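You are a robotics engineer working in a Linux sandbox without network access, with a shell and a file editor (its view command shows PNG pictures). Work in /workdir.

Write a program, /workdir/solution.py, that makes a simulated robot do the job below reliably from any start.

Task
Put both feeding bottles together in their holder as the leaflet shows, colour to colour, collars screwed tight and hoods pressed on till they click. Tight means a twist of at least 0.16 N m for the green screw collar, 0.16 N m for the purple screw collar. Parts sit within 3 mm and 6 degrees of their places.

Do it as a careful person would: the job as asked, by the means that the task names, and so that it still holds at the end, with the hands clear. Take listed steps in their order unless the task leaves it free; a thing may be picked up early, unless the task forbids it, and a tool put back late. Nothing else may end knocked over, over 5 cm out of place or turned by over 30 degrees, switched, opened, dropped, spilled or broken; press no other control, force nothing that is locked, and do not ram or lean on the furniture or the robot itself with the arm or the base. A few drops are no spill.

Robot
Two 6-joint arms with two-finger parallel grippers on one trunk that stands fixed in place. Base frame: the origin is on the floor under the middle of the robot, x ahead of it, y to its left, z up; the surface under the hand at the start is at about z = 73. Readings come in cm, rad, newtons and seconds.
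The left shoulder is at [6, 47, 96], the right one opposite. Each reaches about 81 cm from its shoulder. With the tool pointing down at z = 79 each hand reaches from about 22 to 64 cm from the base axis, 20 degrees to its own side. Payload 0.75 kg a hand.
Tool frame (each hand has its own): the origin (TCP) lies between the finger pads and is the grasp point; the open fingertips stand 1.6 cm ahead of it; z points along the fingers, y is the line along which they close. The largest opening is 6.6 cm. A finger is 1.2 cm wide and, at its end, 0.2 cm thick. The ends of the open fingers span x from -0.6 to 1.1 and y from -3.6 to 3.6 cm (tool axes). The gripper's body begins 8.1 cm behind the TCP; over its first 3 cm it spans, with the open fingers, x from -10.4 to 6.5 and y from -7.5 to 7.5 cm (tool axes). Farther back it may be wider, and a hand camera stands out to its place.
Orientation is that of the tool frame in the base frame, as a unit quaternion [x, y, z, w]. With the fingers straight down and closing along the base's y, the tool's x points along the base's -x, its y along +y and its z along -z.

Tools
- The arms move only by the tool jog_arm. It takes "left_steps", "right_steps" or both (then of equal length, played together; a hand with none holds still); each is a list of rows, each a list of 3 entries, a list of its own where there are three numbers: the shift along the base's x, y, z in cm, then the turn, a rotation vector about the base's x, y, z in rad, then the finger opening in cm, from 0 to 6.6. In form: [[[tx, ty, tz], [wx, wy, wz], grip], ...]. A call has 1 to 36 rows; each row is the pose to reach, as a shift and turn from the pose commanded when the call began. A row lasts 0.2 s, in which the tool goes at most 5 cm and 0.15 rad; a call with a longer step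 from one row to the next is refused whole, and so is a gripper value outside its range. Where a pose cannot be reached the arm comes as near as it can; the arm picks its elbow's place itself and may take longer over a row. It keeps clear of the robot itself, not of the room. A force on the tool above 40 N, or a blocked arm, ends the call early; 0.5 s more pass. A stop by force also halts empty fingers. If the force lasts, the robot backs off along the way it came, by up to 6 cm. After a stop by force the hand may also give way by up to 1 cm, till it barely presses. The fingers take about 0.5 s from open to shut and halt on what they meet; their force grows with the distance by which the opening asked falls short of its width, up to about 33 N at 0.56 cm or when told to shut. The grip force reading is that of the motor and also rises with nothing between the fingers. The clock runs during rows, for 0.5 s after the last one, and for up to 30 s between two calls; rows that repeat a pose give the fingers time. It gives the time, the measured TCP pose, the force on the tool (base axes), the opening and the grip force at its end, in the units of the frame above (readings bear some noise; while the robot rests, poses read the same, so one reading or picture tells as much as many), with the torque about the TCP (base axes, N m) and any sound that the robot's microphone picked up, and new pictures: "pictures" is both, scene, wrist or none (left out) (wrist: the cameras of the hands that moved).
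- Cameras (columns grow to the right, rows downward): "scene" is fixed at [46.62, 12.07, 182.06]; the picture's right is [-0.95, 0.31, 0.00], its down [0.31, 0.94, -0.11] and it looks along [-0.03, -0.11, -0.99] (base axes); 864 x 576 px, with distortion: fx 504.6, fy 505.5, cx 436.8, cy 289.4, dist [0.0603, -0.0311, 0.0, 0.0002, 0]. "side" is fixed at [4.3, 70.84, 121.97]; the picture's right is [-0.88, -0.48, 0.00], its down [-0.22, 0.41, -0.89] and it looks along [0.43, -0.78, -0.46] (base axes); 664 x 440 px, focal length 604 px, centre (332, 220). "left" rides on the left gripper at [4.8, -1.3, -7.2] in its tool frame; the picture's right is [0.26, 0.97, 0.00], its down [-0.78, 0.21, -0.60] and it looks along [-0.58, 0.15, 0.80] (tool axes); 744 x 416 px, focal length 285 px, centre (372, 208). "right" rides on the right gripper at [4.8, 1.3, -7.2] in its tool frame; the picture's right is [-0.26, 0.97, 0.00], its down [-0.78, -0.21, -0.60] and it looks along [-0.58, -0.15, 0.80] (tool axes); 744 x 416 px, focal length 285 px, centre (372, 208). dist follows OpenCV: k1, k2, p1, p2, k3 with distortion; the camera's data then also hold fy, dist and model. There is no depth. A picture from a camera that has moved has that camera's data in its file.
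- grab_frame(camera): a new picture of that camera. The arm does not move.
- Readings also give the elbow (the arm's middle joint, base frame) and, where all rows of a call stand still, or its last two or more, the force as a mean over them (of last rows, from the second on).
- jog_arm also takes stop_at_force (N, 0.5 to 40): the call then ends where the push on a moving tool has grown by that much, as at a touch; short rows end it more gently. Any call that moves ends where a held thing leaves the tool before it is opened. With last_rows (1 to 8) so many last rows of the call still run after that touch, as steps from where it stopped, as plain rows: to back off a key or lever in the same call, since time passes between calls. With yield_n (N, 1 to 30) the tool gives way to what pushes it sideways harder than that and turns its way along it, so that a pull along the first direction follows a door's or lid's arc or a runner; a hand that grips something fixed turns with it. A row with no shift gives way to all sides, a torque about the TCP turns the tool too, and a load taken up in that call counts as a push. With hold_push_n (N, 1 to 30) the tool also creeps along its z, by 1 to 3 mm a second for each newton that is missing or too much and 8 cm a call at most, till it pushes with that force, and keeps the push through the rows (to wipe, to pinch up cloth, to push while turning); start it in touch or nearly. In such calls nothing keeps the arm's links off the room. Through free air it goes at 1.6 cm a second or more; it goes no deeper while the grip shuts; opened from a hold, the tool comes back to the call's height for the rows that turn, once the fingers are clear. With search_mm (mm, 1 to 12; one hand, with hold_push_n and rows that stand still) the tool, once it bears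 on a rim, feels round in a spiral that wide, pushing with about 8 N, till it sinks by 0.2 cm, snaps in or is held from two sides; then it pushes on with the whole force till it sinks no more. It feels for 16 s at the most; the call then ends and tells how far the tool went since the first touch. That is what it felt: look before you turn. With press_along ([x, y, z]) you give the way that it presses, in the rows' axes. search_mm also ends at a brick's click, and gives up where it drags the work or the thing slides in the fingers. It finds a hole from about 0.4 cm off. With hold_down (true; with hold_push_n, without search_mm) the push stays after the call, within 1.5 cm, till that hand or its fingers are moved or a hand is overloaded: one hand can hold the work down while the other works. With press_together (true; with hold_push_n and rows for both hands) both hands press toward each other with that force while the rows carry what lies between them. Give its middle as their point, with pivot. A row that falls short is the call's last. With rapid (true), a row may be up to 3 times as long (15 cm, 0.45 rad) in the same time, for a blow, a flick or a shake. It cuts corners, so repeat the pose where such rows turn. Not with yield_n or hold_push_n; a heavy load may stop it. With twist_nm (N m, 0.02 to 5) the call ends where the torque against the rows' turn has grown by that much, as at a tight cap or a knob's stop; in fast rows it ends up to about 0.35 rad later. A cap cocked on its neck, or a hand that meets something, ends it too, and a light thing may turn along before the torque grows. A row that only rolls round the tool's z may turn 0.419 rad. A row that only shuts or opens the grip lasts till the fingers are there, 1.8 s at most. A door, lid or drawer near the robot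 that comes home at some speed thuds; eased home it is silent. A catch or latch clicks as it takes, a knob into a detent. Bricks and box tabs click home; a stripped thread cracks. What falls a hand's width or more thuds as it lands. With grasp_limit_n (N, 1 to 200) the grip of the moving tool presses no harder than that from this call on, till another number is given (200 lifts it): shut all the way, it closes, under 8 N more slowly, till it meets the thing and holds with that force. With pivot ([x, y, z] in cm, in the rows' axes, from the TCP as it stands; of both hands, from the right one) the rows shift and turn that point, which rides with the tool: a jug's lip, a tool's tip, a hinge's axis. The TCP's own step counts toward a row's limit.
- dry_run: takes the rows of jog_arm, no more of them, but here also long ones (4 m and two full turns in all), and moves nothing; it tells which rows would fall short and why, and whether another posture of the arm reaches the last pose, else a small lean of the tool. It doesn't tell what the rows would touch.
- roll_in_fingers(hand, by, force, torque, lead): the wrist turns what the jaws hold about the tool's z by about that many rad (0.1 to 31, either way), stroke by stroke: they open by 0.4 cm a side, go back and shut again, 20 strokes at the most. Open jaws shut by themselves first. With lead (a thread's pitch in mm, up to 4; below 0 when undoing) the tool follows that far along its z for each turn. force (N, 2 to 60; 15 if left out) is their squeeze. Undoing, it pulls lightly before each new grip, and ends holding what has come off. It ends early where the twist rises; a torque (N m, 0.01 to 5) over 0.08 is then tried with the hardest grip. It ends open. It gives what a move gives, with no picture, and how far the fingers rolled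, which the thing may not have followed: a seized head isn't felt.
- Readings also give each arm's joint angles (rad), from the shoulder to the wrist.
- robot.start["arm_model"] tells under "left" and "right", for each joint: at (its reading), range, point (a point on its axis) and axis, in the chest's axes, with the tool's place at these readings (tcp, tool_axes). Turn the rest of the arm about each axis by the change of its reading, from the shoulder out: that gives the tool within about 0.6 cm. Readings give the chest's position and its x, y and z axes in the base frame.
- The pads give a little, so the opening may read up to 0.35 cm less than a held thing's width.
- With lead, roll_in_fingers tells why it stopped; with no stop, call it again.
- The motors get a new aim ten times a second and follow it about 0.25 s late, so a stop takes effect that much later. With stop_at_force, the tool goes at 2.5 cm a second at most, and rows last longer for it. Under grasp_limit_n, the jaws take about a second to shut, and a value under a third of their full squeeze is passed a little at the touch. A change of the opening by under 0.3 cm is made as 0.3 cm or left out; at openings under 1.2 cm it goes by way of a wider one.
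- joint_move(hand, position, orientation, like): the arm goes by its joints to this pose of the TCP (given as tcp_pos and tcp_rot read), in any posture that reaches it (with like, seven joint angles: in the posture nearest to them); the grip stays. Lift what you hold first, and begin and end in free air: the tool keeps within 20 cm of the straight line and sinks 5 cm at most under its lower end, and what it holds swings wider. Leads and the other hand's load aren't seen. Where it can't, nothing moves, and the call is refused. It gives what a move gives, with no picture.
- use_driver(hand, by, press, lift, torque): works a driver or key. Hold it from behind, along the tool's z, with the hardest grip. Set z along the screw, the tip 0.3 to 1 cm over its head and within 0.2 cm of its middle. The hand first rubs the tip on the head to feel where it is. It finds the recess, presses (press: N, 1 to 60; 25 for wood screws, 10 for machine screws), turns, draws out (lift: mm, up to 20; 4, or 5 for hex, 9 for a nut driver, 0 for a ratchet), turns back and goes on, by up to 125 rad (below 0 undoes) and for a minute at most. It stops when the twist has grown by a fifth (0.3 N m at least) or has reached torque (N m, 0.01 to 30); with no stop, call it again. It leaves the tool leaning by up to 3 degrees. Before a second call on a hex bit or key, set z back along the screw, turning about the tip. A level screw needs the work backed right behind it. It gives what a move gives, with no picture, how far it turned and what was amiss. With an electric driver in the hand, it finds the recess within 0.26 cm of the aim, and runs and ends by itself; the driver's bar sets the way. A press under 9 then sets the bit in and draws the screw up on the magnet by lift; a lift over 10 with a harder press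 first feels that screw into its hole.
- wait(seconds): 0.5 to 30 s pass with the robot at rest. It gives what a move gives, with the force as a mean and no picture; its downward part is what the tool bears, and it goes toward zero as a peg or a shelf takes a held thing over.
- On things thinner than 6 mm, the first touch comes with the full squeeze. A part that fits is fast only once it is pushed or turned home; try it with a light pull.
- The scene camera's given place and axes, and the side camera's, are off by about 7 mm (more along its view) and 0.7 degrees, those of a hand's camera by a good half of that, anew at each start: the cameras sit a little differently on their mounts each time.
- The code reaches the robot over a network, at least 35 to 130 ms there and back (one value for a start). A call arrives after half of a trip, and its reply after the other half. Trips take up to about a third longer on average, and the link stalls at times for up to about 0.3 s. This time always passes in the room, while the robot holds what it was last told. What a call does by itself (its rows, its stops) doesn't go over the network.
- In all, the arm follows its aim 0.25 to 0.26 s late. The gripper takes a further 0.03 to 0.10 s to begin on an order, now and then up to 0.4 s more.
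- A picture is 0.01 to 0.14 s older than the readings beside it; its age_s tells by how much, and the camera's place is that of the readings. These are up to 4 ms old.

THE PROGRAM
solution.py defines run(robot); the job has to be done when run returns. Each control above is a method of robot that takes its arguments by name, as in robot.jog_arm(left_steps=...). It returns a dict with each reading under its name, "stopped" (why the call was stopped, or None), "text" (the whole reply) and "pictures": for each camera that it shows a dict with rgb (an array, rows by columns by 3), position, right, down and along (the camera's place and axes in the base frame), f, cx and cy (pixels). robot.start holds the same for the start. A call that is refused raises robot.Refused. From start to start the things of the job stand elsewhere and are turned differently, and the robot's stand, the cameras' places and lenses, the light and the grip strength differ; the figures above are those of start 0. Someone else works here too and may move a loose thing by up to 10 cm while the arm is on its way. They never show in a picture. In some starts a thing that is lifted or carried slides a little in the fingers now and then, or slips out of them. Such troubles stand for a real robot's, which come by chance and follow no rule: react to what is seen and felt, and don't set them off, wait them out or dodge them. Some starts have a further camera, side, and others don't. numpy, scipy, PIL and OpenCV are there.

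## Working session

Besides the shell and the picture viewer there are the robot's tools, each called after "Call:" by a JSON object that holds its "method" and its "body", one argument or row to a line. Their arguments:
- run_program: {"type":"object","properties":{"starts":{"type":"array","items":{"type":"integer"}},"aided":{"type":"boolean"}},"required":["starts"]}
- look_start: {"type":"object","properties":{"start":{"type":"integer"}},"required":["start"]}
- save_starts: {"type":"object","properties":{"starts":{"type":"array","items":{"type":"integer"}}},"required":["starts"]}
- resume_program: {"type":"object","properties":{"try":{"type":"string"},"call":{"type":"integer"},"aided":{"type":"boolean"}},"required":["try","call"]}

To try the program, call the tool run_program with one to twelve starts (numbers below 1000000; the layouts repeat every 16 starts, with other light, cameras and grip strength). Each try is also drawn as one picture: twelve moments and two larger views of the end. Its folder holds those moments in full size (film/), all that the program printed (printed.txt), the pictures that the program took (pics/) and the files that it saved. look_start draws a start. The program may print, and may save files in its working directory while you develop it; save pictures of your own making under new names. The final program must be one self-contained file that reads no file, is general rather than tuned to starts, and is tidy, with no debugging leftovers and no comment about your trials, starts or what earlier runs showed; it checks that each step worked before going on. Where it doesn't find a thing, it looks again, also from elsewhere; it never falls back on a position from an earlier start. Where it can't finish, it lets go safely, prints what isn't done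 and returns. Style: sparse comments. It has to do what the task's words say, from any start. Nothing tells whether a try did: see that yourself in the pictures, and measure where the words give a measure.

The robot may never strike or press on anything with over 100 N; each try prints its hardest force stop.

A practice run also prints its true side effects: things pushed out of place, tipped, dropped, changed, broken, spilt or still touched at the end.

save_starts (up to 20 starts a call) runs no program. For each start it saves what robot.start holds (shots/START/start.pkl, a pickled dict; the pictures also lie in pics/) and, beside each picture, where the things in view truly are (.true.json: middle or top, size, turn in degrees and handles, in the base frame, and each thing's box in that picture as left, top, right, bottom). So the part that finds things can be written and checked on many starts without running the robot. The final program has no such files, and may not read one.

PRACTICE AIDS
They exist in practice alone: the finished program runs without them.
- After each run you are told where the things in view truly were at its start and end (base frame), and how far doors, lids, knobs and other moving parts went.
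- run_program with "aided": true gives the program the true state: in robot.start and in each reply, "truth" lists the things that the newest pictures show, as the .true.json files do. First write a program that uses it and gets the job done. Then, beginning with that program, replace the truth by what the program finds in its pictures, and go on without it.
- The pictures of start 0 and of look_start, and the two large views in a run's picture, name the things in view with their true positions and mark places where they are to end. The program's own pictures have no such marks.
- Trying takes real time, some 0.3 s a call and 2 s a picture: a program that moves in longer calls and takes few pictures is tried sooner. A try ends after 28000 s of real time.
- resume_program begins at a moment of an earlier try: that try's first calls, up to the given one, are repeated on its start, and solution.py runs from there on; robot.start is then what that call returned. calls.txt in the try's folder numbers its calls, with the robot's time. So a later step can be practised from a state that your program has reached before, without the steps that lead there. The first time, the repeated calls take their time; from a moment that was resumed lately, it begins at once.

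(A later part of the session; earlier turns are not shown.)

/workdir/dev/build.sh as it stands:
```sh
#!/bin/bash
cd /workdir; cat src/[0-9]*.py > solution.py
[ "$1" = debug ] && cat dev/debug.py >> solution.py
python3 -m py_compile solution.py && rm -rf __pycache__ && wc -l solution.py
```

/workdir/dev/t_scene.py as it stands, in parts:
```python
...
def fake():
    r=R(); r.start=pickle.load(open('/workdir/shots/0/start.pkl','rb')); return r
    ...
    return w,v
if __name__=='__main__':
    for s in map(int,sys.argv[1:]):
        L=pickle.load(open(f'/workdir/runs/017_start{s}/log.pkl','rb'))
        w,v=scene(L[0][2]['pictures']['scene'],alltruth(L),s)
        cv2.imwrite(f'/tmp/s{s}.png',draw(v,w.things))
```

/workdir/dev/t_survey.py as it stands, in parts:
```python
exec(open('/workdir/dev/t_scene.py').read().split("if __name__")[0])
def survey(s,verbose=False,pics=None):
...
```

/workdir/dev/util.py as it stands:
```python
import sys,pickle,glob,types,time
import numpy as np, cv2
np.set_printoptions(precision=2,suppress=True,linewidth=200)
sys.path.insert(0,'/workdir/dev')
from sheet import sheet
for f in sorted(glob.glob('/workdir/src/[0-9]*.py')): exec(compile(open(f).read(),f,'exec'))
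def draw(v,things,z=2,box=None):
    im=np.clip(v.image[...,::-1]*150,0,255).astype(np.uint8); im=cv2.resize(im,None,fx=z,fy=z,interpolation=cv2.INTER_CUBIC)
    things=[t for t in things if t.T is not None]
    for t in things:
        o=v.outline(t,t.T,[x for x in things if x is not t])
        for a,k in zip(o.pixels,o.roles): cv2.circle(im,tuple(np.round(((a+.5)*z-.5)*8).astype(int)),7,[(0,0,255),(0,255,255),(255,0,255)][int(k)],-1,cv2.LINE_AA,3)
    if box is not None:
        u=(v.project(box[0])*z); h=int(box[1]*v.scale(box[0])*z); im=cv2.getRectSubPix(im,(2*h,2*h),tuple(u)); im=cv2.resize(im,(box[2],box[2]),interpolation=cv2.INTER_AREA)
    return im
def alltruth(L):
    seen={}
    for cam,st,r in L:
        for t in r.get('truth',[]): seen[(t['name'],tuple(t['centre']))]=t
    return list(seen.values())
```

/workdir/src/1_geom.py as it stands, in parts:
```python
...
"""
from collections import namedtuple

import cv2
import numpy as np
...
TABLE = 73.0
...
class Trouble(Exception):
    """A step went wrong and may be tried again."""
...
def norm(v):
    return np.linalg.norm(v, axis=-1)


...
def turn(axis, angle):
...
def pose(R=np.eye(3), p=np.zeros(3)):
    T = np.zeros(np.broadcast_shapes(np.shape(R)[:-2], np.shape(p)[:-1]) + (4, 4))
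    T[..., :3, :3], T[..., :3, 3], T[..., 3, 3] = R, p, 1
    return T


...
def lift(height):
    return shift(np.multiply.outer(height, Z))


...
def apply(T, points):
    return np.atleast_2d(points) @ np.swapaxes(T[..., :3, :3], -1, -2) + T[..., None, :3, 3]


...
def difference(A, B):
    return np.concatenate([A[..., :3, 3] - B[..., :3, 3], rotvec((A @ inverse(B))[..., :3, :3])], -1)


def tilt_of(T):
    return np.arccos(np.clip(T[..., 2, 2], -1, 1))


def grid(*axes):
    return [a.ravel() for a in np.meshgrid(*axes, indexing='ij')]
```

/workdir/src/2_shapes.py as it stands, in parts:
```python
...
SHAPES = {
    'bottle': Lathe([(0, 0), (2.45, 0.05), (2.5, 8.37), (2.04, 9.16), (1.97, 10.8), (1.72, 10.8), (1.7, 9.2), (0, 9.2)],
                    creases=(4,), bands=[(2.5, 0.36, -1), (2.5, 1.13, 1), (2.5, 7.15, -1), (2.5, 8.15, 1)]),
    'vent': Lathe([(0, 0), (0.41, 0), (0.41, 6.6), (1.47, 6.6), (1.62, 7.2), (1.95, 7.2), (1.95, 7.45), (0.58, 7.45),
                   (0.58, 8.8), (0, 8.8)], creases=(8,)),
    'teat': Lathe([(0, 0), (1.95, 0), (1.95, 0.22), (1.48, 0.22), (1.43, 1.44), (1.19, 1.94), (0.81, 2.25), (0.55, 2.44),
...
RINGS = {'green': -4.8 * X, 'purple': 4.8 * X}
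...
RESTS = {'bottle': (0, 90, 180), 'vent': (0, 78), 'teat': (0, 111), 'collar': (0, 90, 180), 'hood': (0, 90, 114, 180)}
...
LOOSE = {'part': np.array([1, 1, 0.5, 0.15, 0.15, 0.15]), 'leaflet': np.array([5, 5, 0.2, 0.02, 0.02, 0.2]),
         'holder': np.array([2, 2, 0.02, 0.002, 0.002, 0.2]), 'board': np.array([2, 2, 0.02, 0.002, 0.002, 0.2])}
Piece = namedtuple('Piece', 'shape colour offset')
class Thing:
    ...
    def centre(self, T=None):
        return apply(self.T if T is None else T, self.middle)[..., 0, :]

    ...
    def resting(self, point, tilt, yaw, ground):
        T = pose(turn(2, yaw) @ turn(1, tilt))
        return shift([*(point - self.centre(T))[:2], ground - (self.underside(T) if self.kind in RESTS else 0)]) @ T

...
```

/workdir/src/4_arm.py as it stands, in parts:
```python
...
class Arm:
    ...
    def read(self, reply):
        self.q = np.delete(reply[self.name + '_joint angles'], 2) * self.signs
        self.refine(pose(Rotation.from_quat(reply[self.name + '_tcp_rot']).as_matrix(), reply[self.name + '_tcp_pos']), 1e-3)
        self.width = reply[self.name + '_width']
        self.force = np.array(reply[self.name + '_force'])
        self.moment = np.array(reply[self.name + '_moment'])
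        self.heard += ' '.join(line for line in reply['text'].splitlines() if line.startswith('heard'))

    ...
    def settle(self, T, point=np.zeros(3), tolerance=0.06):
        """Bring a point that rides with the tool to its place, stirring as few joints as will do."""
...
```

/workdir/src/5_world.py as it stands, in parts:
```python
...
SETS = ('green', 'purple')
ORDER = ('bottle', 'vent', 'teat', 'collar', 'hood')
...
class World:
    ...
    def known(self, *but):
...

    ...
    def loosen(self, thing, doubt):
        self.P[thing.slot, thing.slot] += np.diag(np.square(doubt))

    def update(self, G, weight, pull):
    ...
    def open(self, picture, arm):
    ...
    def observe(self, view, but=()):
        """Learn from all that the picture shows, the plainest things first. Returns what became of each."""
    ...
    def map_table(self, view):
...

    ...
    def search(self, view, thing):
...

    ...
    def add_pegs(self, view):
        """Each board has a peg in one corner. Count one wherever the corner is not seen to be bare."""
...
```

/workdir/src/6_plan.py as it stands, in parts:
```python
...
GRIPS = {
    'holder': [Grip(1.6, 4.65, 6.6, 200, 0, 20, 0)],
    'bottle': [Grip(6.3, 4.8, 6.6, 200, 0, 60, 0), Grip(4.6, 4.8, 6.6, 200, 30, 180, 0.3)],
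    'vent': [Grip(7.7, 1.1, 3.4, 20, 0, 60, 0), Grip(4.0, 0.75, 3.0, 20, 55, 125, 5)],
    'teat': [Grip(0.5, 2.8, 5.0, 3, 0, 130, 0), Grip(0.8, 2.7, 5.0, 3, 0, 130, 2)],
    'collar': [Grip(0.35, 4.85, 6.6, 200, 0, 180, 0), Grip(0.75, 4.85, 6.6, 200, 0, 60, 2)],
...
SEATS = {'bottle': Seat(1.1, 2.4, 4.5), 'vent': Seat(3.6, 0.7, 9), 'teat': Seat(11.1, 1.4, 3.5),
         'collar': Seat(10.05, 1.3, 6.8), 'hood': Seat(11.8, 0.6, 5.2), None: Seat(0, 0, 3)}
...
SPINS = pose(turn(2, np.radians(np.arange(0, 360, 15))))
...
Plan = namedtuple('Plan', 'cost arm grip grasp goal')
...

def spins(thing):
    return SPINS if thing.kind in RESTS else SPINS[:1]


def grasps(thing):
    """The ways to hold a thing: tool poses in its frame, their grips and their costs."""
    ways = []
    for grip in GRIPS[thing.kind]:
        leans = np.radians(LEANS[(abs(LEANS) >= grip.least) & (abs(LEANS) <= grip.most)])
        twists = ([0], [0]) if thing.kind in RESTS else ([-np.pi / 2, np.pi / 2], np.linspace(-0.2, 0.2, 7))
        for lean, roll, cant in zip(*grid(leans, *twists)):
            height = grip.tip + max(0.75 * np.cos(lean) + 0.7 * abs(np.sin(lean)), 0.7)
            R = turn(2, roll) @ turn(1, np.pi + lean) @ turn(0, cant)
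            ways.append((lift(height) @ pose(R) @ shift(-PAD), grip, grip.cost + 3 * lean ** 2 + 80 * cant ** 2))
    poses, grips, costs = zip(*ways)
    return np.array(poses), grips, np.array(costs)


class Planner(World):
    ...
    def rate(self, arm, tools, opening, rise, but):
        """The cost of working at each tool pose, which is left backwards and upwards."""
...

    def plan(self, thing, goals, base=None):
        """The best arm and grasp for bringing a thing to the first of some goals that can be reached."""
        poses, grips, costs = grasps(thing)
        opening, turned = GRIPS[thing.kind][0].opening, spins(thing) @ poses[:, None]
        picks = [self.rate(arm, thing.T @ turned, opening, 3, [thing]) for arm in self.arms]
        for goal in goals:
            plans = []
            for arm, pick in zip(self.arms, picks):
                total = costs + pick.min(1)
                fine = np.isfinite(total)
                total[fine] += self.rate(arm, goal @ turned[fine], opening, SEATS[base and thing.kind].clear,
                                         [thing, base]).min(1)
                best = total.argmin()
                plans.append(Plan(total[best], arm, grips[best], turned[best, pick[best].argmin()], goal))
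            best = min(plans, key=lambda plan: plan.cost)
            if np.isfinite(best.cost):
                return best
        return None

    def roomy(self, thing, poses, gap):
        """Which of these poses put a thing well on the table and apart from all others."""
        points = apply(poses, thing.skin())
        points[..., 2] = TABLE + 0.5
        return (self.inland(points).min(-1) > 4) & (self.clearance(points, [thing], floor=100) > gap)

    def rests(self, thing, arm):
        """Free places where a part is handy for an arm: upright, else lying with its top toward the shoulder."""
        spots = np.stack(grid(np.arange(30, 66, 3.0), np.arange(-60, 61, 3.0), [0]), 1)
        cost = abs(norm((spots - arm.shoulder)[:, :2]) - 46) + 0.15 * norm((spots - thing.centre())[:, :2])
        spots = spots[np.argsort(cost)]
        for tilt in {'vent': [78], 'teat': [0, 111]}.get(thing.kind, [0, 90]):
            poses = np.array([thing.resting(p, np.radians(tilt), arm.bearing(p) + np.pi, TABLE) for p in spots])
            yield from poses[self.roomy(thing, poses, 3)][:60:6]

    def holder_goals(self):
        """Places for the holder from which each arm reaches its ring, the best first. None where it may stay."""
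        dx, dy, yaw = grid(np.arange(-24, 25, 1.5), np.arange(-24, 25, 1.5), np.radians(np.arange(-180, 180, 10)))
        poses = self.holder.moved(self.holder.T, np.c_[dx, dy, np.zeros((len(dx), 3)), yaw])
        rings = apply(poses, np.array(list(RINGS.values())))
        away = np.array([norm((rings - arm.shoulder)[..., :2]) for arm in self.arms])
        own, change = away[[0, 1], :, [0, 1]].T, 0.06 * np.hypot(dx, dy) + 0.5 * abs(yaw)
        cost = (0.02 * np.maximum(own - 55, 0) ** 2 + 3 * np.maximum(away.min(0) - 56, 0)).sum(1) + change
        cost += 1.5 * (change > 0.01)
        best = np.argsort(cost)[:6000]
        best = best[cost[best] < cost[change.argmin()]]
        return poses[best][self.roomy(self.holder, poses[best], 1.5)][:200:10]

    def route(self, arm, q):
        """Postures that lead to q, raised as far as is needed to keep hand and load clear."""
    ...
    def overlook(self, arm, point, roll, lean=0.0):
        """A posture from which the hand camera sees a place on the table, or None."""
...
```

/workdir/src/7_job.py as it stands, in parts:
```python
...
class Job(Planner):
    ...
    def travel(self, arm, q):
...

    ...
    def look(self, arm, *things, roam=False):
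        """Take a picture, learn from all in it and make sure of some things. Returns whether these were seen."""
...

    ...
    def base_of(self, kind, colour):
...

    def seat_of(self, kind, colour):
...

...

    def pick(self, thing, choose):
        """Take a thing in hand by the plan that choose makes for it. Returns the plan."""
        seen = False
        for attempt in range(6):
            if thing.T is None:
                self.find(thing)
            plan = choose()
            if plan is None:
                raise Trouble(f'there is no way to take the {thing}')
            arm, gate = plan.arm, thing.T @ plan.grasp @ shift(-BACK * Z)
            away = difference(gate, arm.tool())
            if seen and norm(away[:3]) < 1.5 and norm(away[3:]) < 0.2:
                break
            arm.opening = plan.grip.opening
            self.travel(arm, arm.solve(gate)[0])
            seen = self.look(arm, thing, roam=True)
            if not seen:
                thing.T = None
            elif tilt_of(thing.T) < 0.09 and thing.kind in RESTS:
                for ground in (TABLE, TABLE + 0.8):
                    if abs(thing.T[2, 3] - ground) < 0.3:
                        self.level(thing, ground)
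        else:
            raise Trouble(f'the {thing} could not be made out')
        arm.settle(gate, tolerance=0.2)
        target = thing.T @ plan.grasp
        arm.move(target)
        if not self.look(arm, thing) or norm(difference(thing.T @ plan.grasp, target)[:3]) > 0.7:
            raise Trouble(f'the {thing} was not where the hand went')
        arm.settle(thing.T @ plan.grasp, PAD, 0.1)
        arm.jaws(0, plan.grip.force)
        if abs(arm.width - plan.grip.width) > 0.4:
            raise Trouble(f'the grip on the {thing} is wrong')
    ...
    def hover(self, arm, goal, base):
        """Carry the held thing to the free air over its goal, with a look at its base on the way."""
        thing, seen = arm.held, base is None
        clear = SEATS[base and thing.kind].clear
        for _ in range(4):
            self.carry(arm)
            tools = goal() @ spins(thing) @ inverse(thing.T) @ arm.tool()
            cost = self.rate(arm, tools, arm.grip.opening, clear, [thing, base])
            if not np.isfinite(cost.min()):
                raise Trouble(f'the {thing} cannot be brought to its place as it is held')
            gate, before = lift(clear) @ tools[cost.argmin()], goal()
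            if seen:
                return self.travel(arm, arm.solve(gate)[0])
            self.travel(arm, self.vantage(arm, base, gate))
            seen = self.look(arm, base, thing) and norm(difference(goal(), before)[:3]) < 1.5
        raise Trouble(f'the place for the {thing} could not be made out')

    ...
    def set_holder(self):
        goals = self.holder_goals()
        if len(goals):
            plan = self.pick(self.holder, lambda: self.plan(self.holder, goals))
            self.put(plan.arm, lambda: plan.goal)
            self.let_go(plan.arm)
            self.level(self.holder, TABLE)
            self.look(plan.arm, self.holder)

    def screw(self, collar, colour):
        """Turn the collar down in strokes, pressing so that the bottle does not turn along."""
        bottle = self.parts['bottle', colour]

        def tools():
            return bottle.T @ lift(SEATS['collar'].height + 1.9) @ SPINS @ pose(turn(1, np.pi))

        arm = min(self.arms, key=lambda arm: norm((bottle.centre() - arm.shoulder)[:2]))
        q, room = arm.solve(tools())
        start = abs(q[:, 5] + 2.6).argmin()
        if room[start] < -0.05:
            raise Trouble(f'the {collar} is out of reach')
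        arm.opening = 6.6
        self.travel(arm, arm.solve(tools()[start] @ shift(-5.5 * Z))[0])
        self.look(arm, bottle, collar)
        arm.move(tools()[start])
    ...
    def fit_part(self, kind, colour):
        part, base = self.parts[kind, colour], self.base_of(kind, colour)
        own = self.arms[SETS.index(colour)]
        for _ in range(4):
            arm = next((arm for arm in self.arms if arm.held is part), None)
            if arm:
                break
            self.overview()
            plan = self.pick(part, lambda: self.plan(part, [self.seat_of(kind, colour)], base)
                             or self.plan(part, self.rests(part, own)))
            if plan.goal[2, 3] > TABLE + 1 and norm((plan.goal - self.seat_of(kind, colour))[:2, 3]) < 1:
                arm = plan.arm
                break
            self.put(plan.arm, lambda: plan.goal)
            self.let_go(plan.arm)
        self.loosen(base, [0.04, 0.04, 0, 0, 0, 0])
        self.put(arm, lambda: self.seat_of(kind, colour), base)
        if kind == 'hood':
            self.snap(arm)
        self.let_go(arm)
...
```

```bash
cd /workdir && wc -l src/* && cat > dev/t_plan.py <<'EOF'
exec(open('/workdir/dev/t_scene.py').read().split("if __name__")[0])
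def world(s):
    L=pickle.load(open(f'/workdir/runs/017_start{s}/log.pkl','rb')); tr=alltruth(L)
    w=Job(fake()); v=w.open(L[0][2]['pictures']['scene'],None); w.map_table(v)
    for t in w.things: w.search(v,t)
    w.add_pegs(v)
    for t in w.known():
        if t.kind in RESTS: w.loosen(t,LOOSE['part']/2)
    for cam,st,r in L[1:]:
        if st[1]<6: continue
        arm=w.arms[cam=='right']; arm.q=st[0]; w.observe(w.open(r['pictures'][cam],arm))
    for a in w.arms: a.q=a.home
    return w
def show(p):
    if p is None: return 'NONE'
    return f'{p.arm.name[0]}{p.cost:.1f}/{np.degrees(tilt_of(p.grasp @ pose(turn(1, np.pi)))):.0f}'
for s in map(int,sys.argv[1:]):
    w=world(s); t0=time.time(); g=w.holder_goals(); print(s,'pegs',[len(b.pieces)-1 for b in w.boards],'holder',w.holder.T[:2,3],len(g),end=' ')
    if len(g):
        p=w.plan(w.holder,g); print(show(p),difference(p.goal,w.holder.T)*[1,1,1,57,57,57],end=' '); w.holder.T=p.goal
    print([[round(float(norm((apply(w.holder.T,r)[0]-a.shoulder)[:2]))) for a in w.arms] for r in RINGS.values()],f'{time.time()-t0:.1f}s')
    out=[]
    for k in ORDER:
        for c in SETS:
            t=w.parts[k,c]; p=w.plan(t,[w.seat_of(k,c)],w.base_of(k,c)); out.append(f'{c[0]}{k[:3]} {show(p)}')
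            if p is None:
                p=w.plan(t,w.rests(t,w.arms[SETS.index(c)])); out.append('relay '+show(p))
                if p: t.T=p.goal; out.append(str(p.goal[:2,3])+show(w.plan(t,[w.seat_of(k,c)],w.base_of(k,c))))
            t.T=w.seat_of(k,c)
            if k!='bottle': w.base_of(k,c).pieces.append(Piece(SHAPES[k],t.colour,lift(SEATS[k].height))); w.things.remove(t)
    print('  ',' '.join(out),f'{time.time()-t0:.1f}s')
    t0=time.time(); w.route(w.arms[0],w.overlook(w.arms[0],w.holder.centre(),1)); print('  route',time.time()-t0)
EOF
python3 dev/t_plan.py 16 17 18 19 > /tmp/o1 2>&1 & python3 dev/t_plan.py 20 21 22 23; wait; cat /tmp/o1
```

```text
   89 src/1_geom.py
  163 src/2_shapes.py
  213 src/3_vision.py
  195 src/4_arm.py
  223 src/5_world.py
  173 src/6_plan.py
  298 src/7_job.py
 1354 total
20 pegs [0, 1] holder [45.47 -6.02] 0 [[64, 62], [68, 52]] 0.5s
   gbot l1.5/20 pbot NONE relay r12.1/105 [ 56.27 -58.17]NONE gven r1.5/20 pven l2.6/35 gtea r1.5/20 ptea l2.5/35 gcol l1.7/25 pcol r1.0/5 ghoo l1.8/25 phoo r1.6/10 2.8s
  route 0.08188033103942871
21 pegs [1, 2] holder [ 53.97 -10.52] 3 r1.6/10 [-10.5    0.     0.     0.    -0.   149.23] [[65, 56], [73, 49]] 0.7s
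   gbot l1.6/25 pbot r0.9/5 gven r0.9/10 pven l8.8/55 gtea l1.8/25 ptea r0.8/5 gcol l1.9/25 pcol r0.8/0 ghoo l1.8/25 phoo r2.5/25 2.4s
  route 0.08390617370605469
22 pegs [1, 1] holder [ 41.3  -19.46] 19 r1.0/5 [ -0.   15.    0.   -0.   -0.  -19.9] [[58, 55], [67, 56]] 0.5s
   gbot l1.0/10 pbot r0.9/5 gven r0.9/5 pven l2.3/35 gtea r0.9/10 ptea l2.6/30 gcol l1.2/10 pcol r1.0/5 ghoo l1.1/10 phoo r1.1/15 3.0s
  route 0.07045245170593262
23 pegs [1, 1] holder [50.75 -9.74] 20 r1.2/10 [-15.    4.5   0.    0.    0.    0. ] [[56, 55], [64, 47]] 0.8s
   gbot l1.1/15 pbot r0.8/5 gven l1.0/10 pven r0.8/5 gtea l5.1/5 ptea l1.7/25 gcol l1.1/10 pcol r1.7/20 ghoo l0.9/5 phoo r0.8/5 3.1s
  route 0.07467079162597656
16 pegs [1, 1] holder [ 41.01 -14.17] 0 [[67, 46], [74, 50]] 0.0s
   gbot l2.0/30 pbot r0.8/5 gven l2.3/35 pven r0.8/0 gtea r0.9/5 ptea NONE relay l1.3/10 [39.  0.]r1.0/5 gcol l2.2/30 pcol r1.8/20 ghoo l2.2/30 phoo r1.1/15 3.2s
  route 0.07443904876708984
17 pegs [1, 1] holder [41.85 -4.13] 4 r1.1/10 [ -1.5   1.5   0.   -0.   -0.  -19.9] [[56, 59], [65, 54]] 0.1s
   gbot l0.8/5 pbot NONE relay NONE gven r1.1/15 pven l2.0/30 gtea l5.6/10 ptea NONE relay NONE gcol l1.3/15 pcol r1.1/10 ghoo l0.9/5 phoo r0.9/5 2.1s
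  route 0.07262825965881348
18 pegs [1, 2] holder [52.81 -7.45] 20 r1.9/15 [-16.5    3.     0.     0.    -0.   109.43] [[56, 56], [64, 48]] 0.6s
   gbot l0.9/5 pbot r1.1/10 gven r1.0/10 pven l1.8/25 gtea l1.2/10 ptea r0.9/0 gcol l1.0/5 pcol r0.8/0 ghoo l1.0/10 phoo r1.0/10 2.8s
  route 0.07608938217163086
19 pegs [2, 1] holder [ 45.26 -13.51] 11 r1.1/0 [ -7.5    7.5    0.    -0.    -0.   119.38] [[58, 56], [66, 48]] 0.8s
   gbot l1.0/10 pbot r1.1/10 gven l1.1/15 pven r0.8/0 gtea l1.1/10 ptea r0.8/5 gcol l1.1/10 pcol r0.9/5 ghoo l1.2/10 phoo r1.1/10 3.1s
  route 0.07723474502563477
```

```bash
cd /workdir && python3 - <<'EOF'
p='/workdir/src/6_plan.py'; s=open(p).read()
a=s.index("    def plan(self, thing, goals"); b=s.index("    def roomy(")
s=s[:a]+'''    def options(self, thing, T, base=None):
        """The cost of holding a thing that is at T, for each arm, grasp and turn."""
        tools, rise = T @ grasps(thing.kind)[0], SEATS[base and thing.kind].clear
        return np.array([self.rate(arm, tools, GRIPS[thing.kind][0].opening, rise, [thing, base]) for arm in self.arms])

    def join(self, thing, start, end, goal):
        poses, grips, costs = grasps(thing.kind)
        total = costs + start.min(2) + end.min(2)
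        arm, way = np.unravel_index(total.argmin(), total.shape)
        return Plan(total.min(), self.arms[arm], grips[way], poses[way, start[arm, way].argmin()], goal)

    def plan(self, thing, goals, base=None):
        """The best way to the first of some goals that can be reached; for a part, else to a rest on the way."""
        start, plans = self.options(thing, thing.T), []
        if not np.isfinite(start.min()):
            return None
        for goal in goals:
            end = self.options(thing, goal, base)
            direct = self.join(thing, start, end, goal)
            if np.isfinite(direct.cost):
                return direct
        for rest in self.rests(thing, goal) if base else []:
            between = self.options(thing, rest)
            first, second = self.join(thing, start, between, rest), self.join(thing, between, end, goal)
            plans.append(first._replace(cost=first.cost + min(second.cost, 100 + 10 * tilt_of(rest))))
            if sum(plan.cost < 100 for plan in plans) > 6:
                break
        return min((plan for plan in plans if np.isfinite(plan.cost)), key=lambda plan: plan.cost, default=None)

'''+s[b:]
a=s.index("    def rests("); b=s.index("    def holder_goals(")
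s=s[:a]+'''    def rests(self, thing, goal):
        """Poses at free places on the table, handy for the arm that is nearest to the goal."""
        arm = self.nearest(goal[:3, 3])
        spots = np.stack(grid(np.arange(30, 66, 2.0), np.arange(-64, 65, 2.0), [0]), 1)
        cost = abs(norm((spots - arm.shoulder)[:, :2]) - 48) + 0.15 * norm((spots - thing.centre())[:, :2])
        cost[~self.roomy(thing, np.array([thing.resting(spot, 0, 0, TABLE) for spot in spots]), 4.5)] = np.inf
        for _ in range(6):
            if np.isfinite(cost.min()):
                spot = spots[cost.argmin()]
                cost[norm(spots - spot) < 9] = np.inf
                poses = np.array([thing.resting(spot, np.radians(tilt), yaw, TABLE) for tilt in RESTS[thing.kind][:2]
                                  for yaw in (np.arange(10) * np.pi / 5 if tilt else [0]) if tilt or thing.kind != 'vent'])
                yield from poses[self.roomy(thing, poses, 2)]

    def nearest(self, point):
        return min(self.arms, key=lambda arm: norm((point - arm.shoulder)[:2]))

'''+s[b:]
s=s.replace('''def spins(thing):
    return SPINS if thing.kind in RESTS else SPINS[:1]


def grasps(thing):
    """The ways to hold a thing: tool poses in its frame, their grips and their costs."""
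    ways = []
    for grip in GRIPS[thing.kind]:''','''def spins(kind):
    return SPINS if kind in RESTS else SPINS[:1]


@cache
def grasps(kind):
    """The ways to hold a thing: tool poses in its frame, in each turn about its axis, with grips and costs."""
    ways = []
    for grip in GRIPS[kind]:''')
s=s.replace("([0], [0]) if thing.kind in RESTS else","([0], [0]) if kind in RESTS else")
s=s.replace("return np.array(poses), grips, np.array(costs)","return spins(kind) @ np.array(poses)[:, None], grips, np.array(costs)")
s=s.replace("0.02 * np.maximum(own - 55, 0) ** 2","0.03 * np.maximum(own - 55, 0) ** 2")
open(p,'w').write(s)
p='/workdir/src/1_geom.py'; s=open(p).read()
s=s.replace("from collections import namedtuple\n","from collections import namedtuple\nfrom functools import cache\n")
open(p,'w').write(s)
p='/workdir/src/7_job.py'; s=open(p).read()
s=s.replace("spins(thing)","spins(thing.kind)")
s=s.replace('''    def pick(self, thing, choose):
        """Take a thing in hand by the plan that choose makes for it. Returns the plan."""''','''    def pick(self, thing, goals, base=None):
        """Take a thing in hand so that it can be brought to one of the goals, or nearer. Returns the plan."""''')
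s=s.replace('''            plan = choose()
            if plan is None:
                raise Trouble(f'there is no way to take the {thing}')
''','''            plan = self.plan(thing, goals, base)
            if plan is None:
                arm, seen = self.nearest(thing.centre()), False
                q = self.overlook(arm, thing.centre(), attempt % 3 - 1)
                if q is not None:
                    self.travel(arm, q)
                    self.look(arm, thing, roam=True)
                continue
''')
s=s.replace("raise Trouble(f'the {thing} could not be made out')\n        arm.settle(gate","raise Trouble(f'there is no way to take the {thing}')\n        arm.settle(gate")
s=s.replace("self.pick(self.holder, lambda: self.plan(self.holder, goals))","self.pick(self.holder, goals)")
s=s.replace("arm = min(self.arms, key=lambda arm: norm((bottle.centre() - arm.shoulder)[:2]))","arm = self.nearest(bottle.centre())")
s=s.replace('''        part, base = self.parts[kind, colour], self.base_of(kind, colour)
        own = self.arms[SETS.index(colour)]
''','''        twins = [self.parts[kind, each] for each in SETS]
        if kind in ('vent', 'teat') and colour == SETS[0] and all(twin.T is not None for twin in twins):
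            self.parts.update(zip([(kind, each) for each in SETS], sorted(twins, key=lambda twin: -twin.T[1, 3])))
        part, base = self.parts[kind, colour], self.base_of(kind, colour)
''')
s=s.replace('''            plan = self.pick(part, lambda: self.plan(part, [self.seat_of(kind, colour)], base)
                             or self.plan(part, self.rests(part, own)))
            if plan.goal[2, 3] > TABLE + 1 and norm((plan.goal - self.seat_of(kind, colour))[:2, 3]) < 1:
''','''            seat = self.seat_of(kind, colour)
            plan = self.pick(part, [seat], base)
            if plan.goal is seat:
''')
open(p,'w').write(s)
p='/workdir/dev/t_plan.py'; s=open(p).read()
s=s.replace("    for k in ORDER:\n","    for k in ORDER:\n        if k in('vent','teat'): w.parts.update(zip([(k,e) for e in SETS],sorted([w.parts[k,e] for e in SETS],key=lambda t:-t.T[1,3])))\n")
s=s.replace('''            if p is None:
                p=w.plan(t,w.rests(t,w.arms[SETS.index(c)])); out.append('relay '+show(p))
                if p: t.T''','''            if p and p.goal[2,3]<76 and norm((p.goal-w.seat_of(k,c))[:2,3])>1:
                if p: t.T''')
open(p,'w').write(s)
EOF
python3 dev/t_plan.py 16 17 > /tmp/o1 2>&1 & python3 dev/t_plan.py 20 21; wait; cat /tmp/o1; dev/build.sh debug
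```

```text
20 pegs [0, 1] holder [45.47 -6.02] 0 [[64, 62], [68, 52]] 0.4s
   gbot l1.5/20 pbot r14.2/105 [ 53.67 -54.86]r2.6/30 gven l1.8/30 pven r0.8/5 gtea l1.7/25 ptea r1.0/5 gcol l1.7/25 pcol r1.0/5 ghoo l1.8/25 phoo r1.6/10 3.2s
  route 0.07370209693908691
21 pegs [1, 2] holder [ 53.97 -10.52] 4 r1.6/10 [-10.5    0.     0.     0.    -0.   149.23] [[65, 56], [73, 49]] 0.6s
   gbot l1.6/25 pbot r0.9/5 gven l2.0/30 pven r0.7/0 gtea l1.8/25 ptea r0.8/5 gcol l1.9/25 pcol r0.8/0 ghoo l1.8/25 phoo r2.5/25 3.1s
  route 0.08465886116027832
16 pegs [1, 1] holder [ 41.01 -14.17] 3 r1.2/10 [ -0.    13.5    0.     0.     0.   -59.69] [[55, 62], [63, 55]] 0.4s
   gbot l0.9/5 pbot r0.8/5 gven l0.9/5 pven r0.9/5 gtea l1.1/10 ptea r1.0/5 gcol l1.0/5 pcol r1.8/15 ghoo l0.9/5 phoo r1.2/15 3.2s
  route 0.07088804244995117
17 pegs [1, 1] holder [41.85 -4.13] 4 r1.1/10 [ -1.5   1.5   0.   -0.   -0.  -19.9] [[56, 59], [65, 54]] 0.1s
   gbot l0.8/5 pbot r24.1/115 [53.67 -5.14]l9.0/40 gven l1.0/10 pven r0.9/10 gtea l5.6/10 ptea NONE gcol l1.3/15 pcol r1.1/10 ghoo l0.9/5 phoo r0.9/5 3.5s
  route 0.07462882995605469
1489 solution.py
```

```bash
cd /workdir && wc -l src/* dev/* && cat dev/build.sh
```

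```text
    90 src/1_geom.py
   163 src/2_shapes.py
   213 src/3_vision.py
   195 src/4_arm.py
   223 src/5_world.py
   192 src/6_plan.py
   305 src/7_job.py
   639 dev/ba.pkl
    71 dev/ba.py
     4 dev/build.sh
    19 dev/cal1.py
     5 dev/cal2.pkl
    33 dev/cal2.py
     1 dev/cal9.py
     1 dev/cals.py
    23 dev/closeups.py
   108 dev/debug.py
  1281 dev/err.pkl
    28 dev/errfit.py
    15 dev/errmodel.py
   200 dev/fit0.py
    22 dev/kin0.py
   100 dev/mot0.py
    16 dev/sheet.py
    32 dev/t_plan.py
    29 dev/t_scene.py
     7 dev/t_shots.py
    23 dev/t_survey.py
    20 dev/util.py
  4058 total
#!/bin/bash
cd /workdir; cat src/[0-9]*.py > solution.py
[ "$1" = debug ] && cat dev/debug.py >> solution.py
python3 -m py_compile solution.py && rm -rf __pycache__ && wc -l solution.py
```

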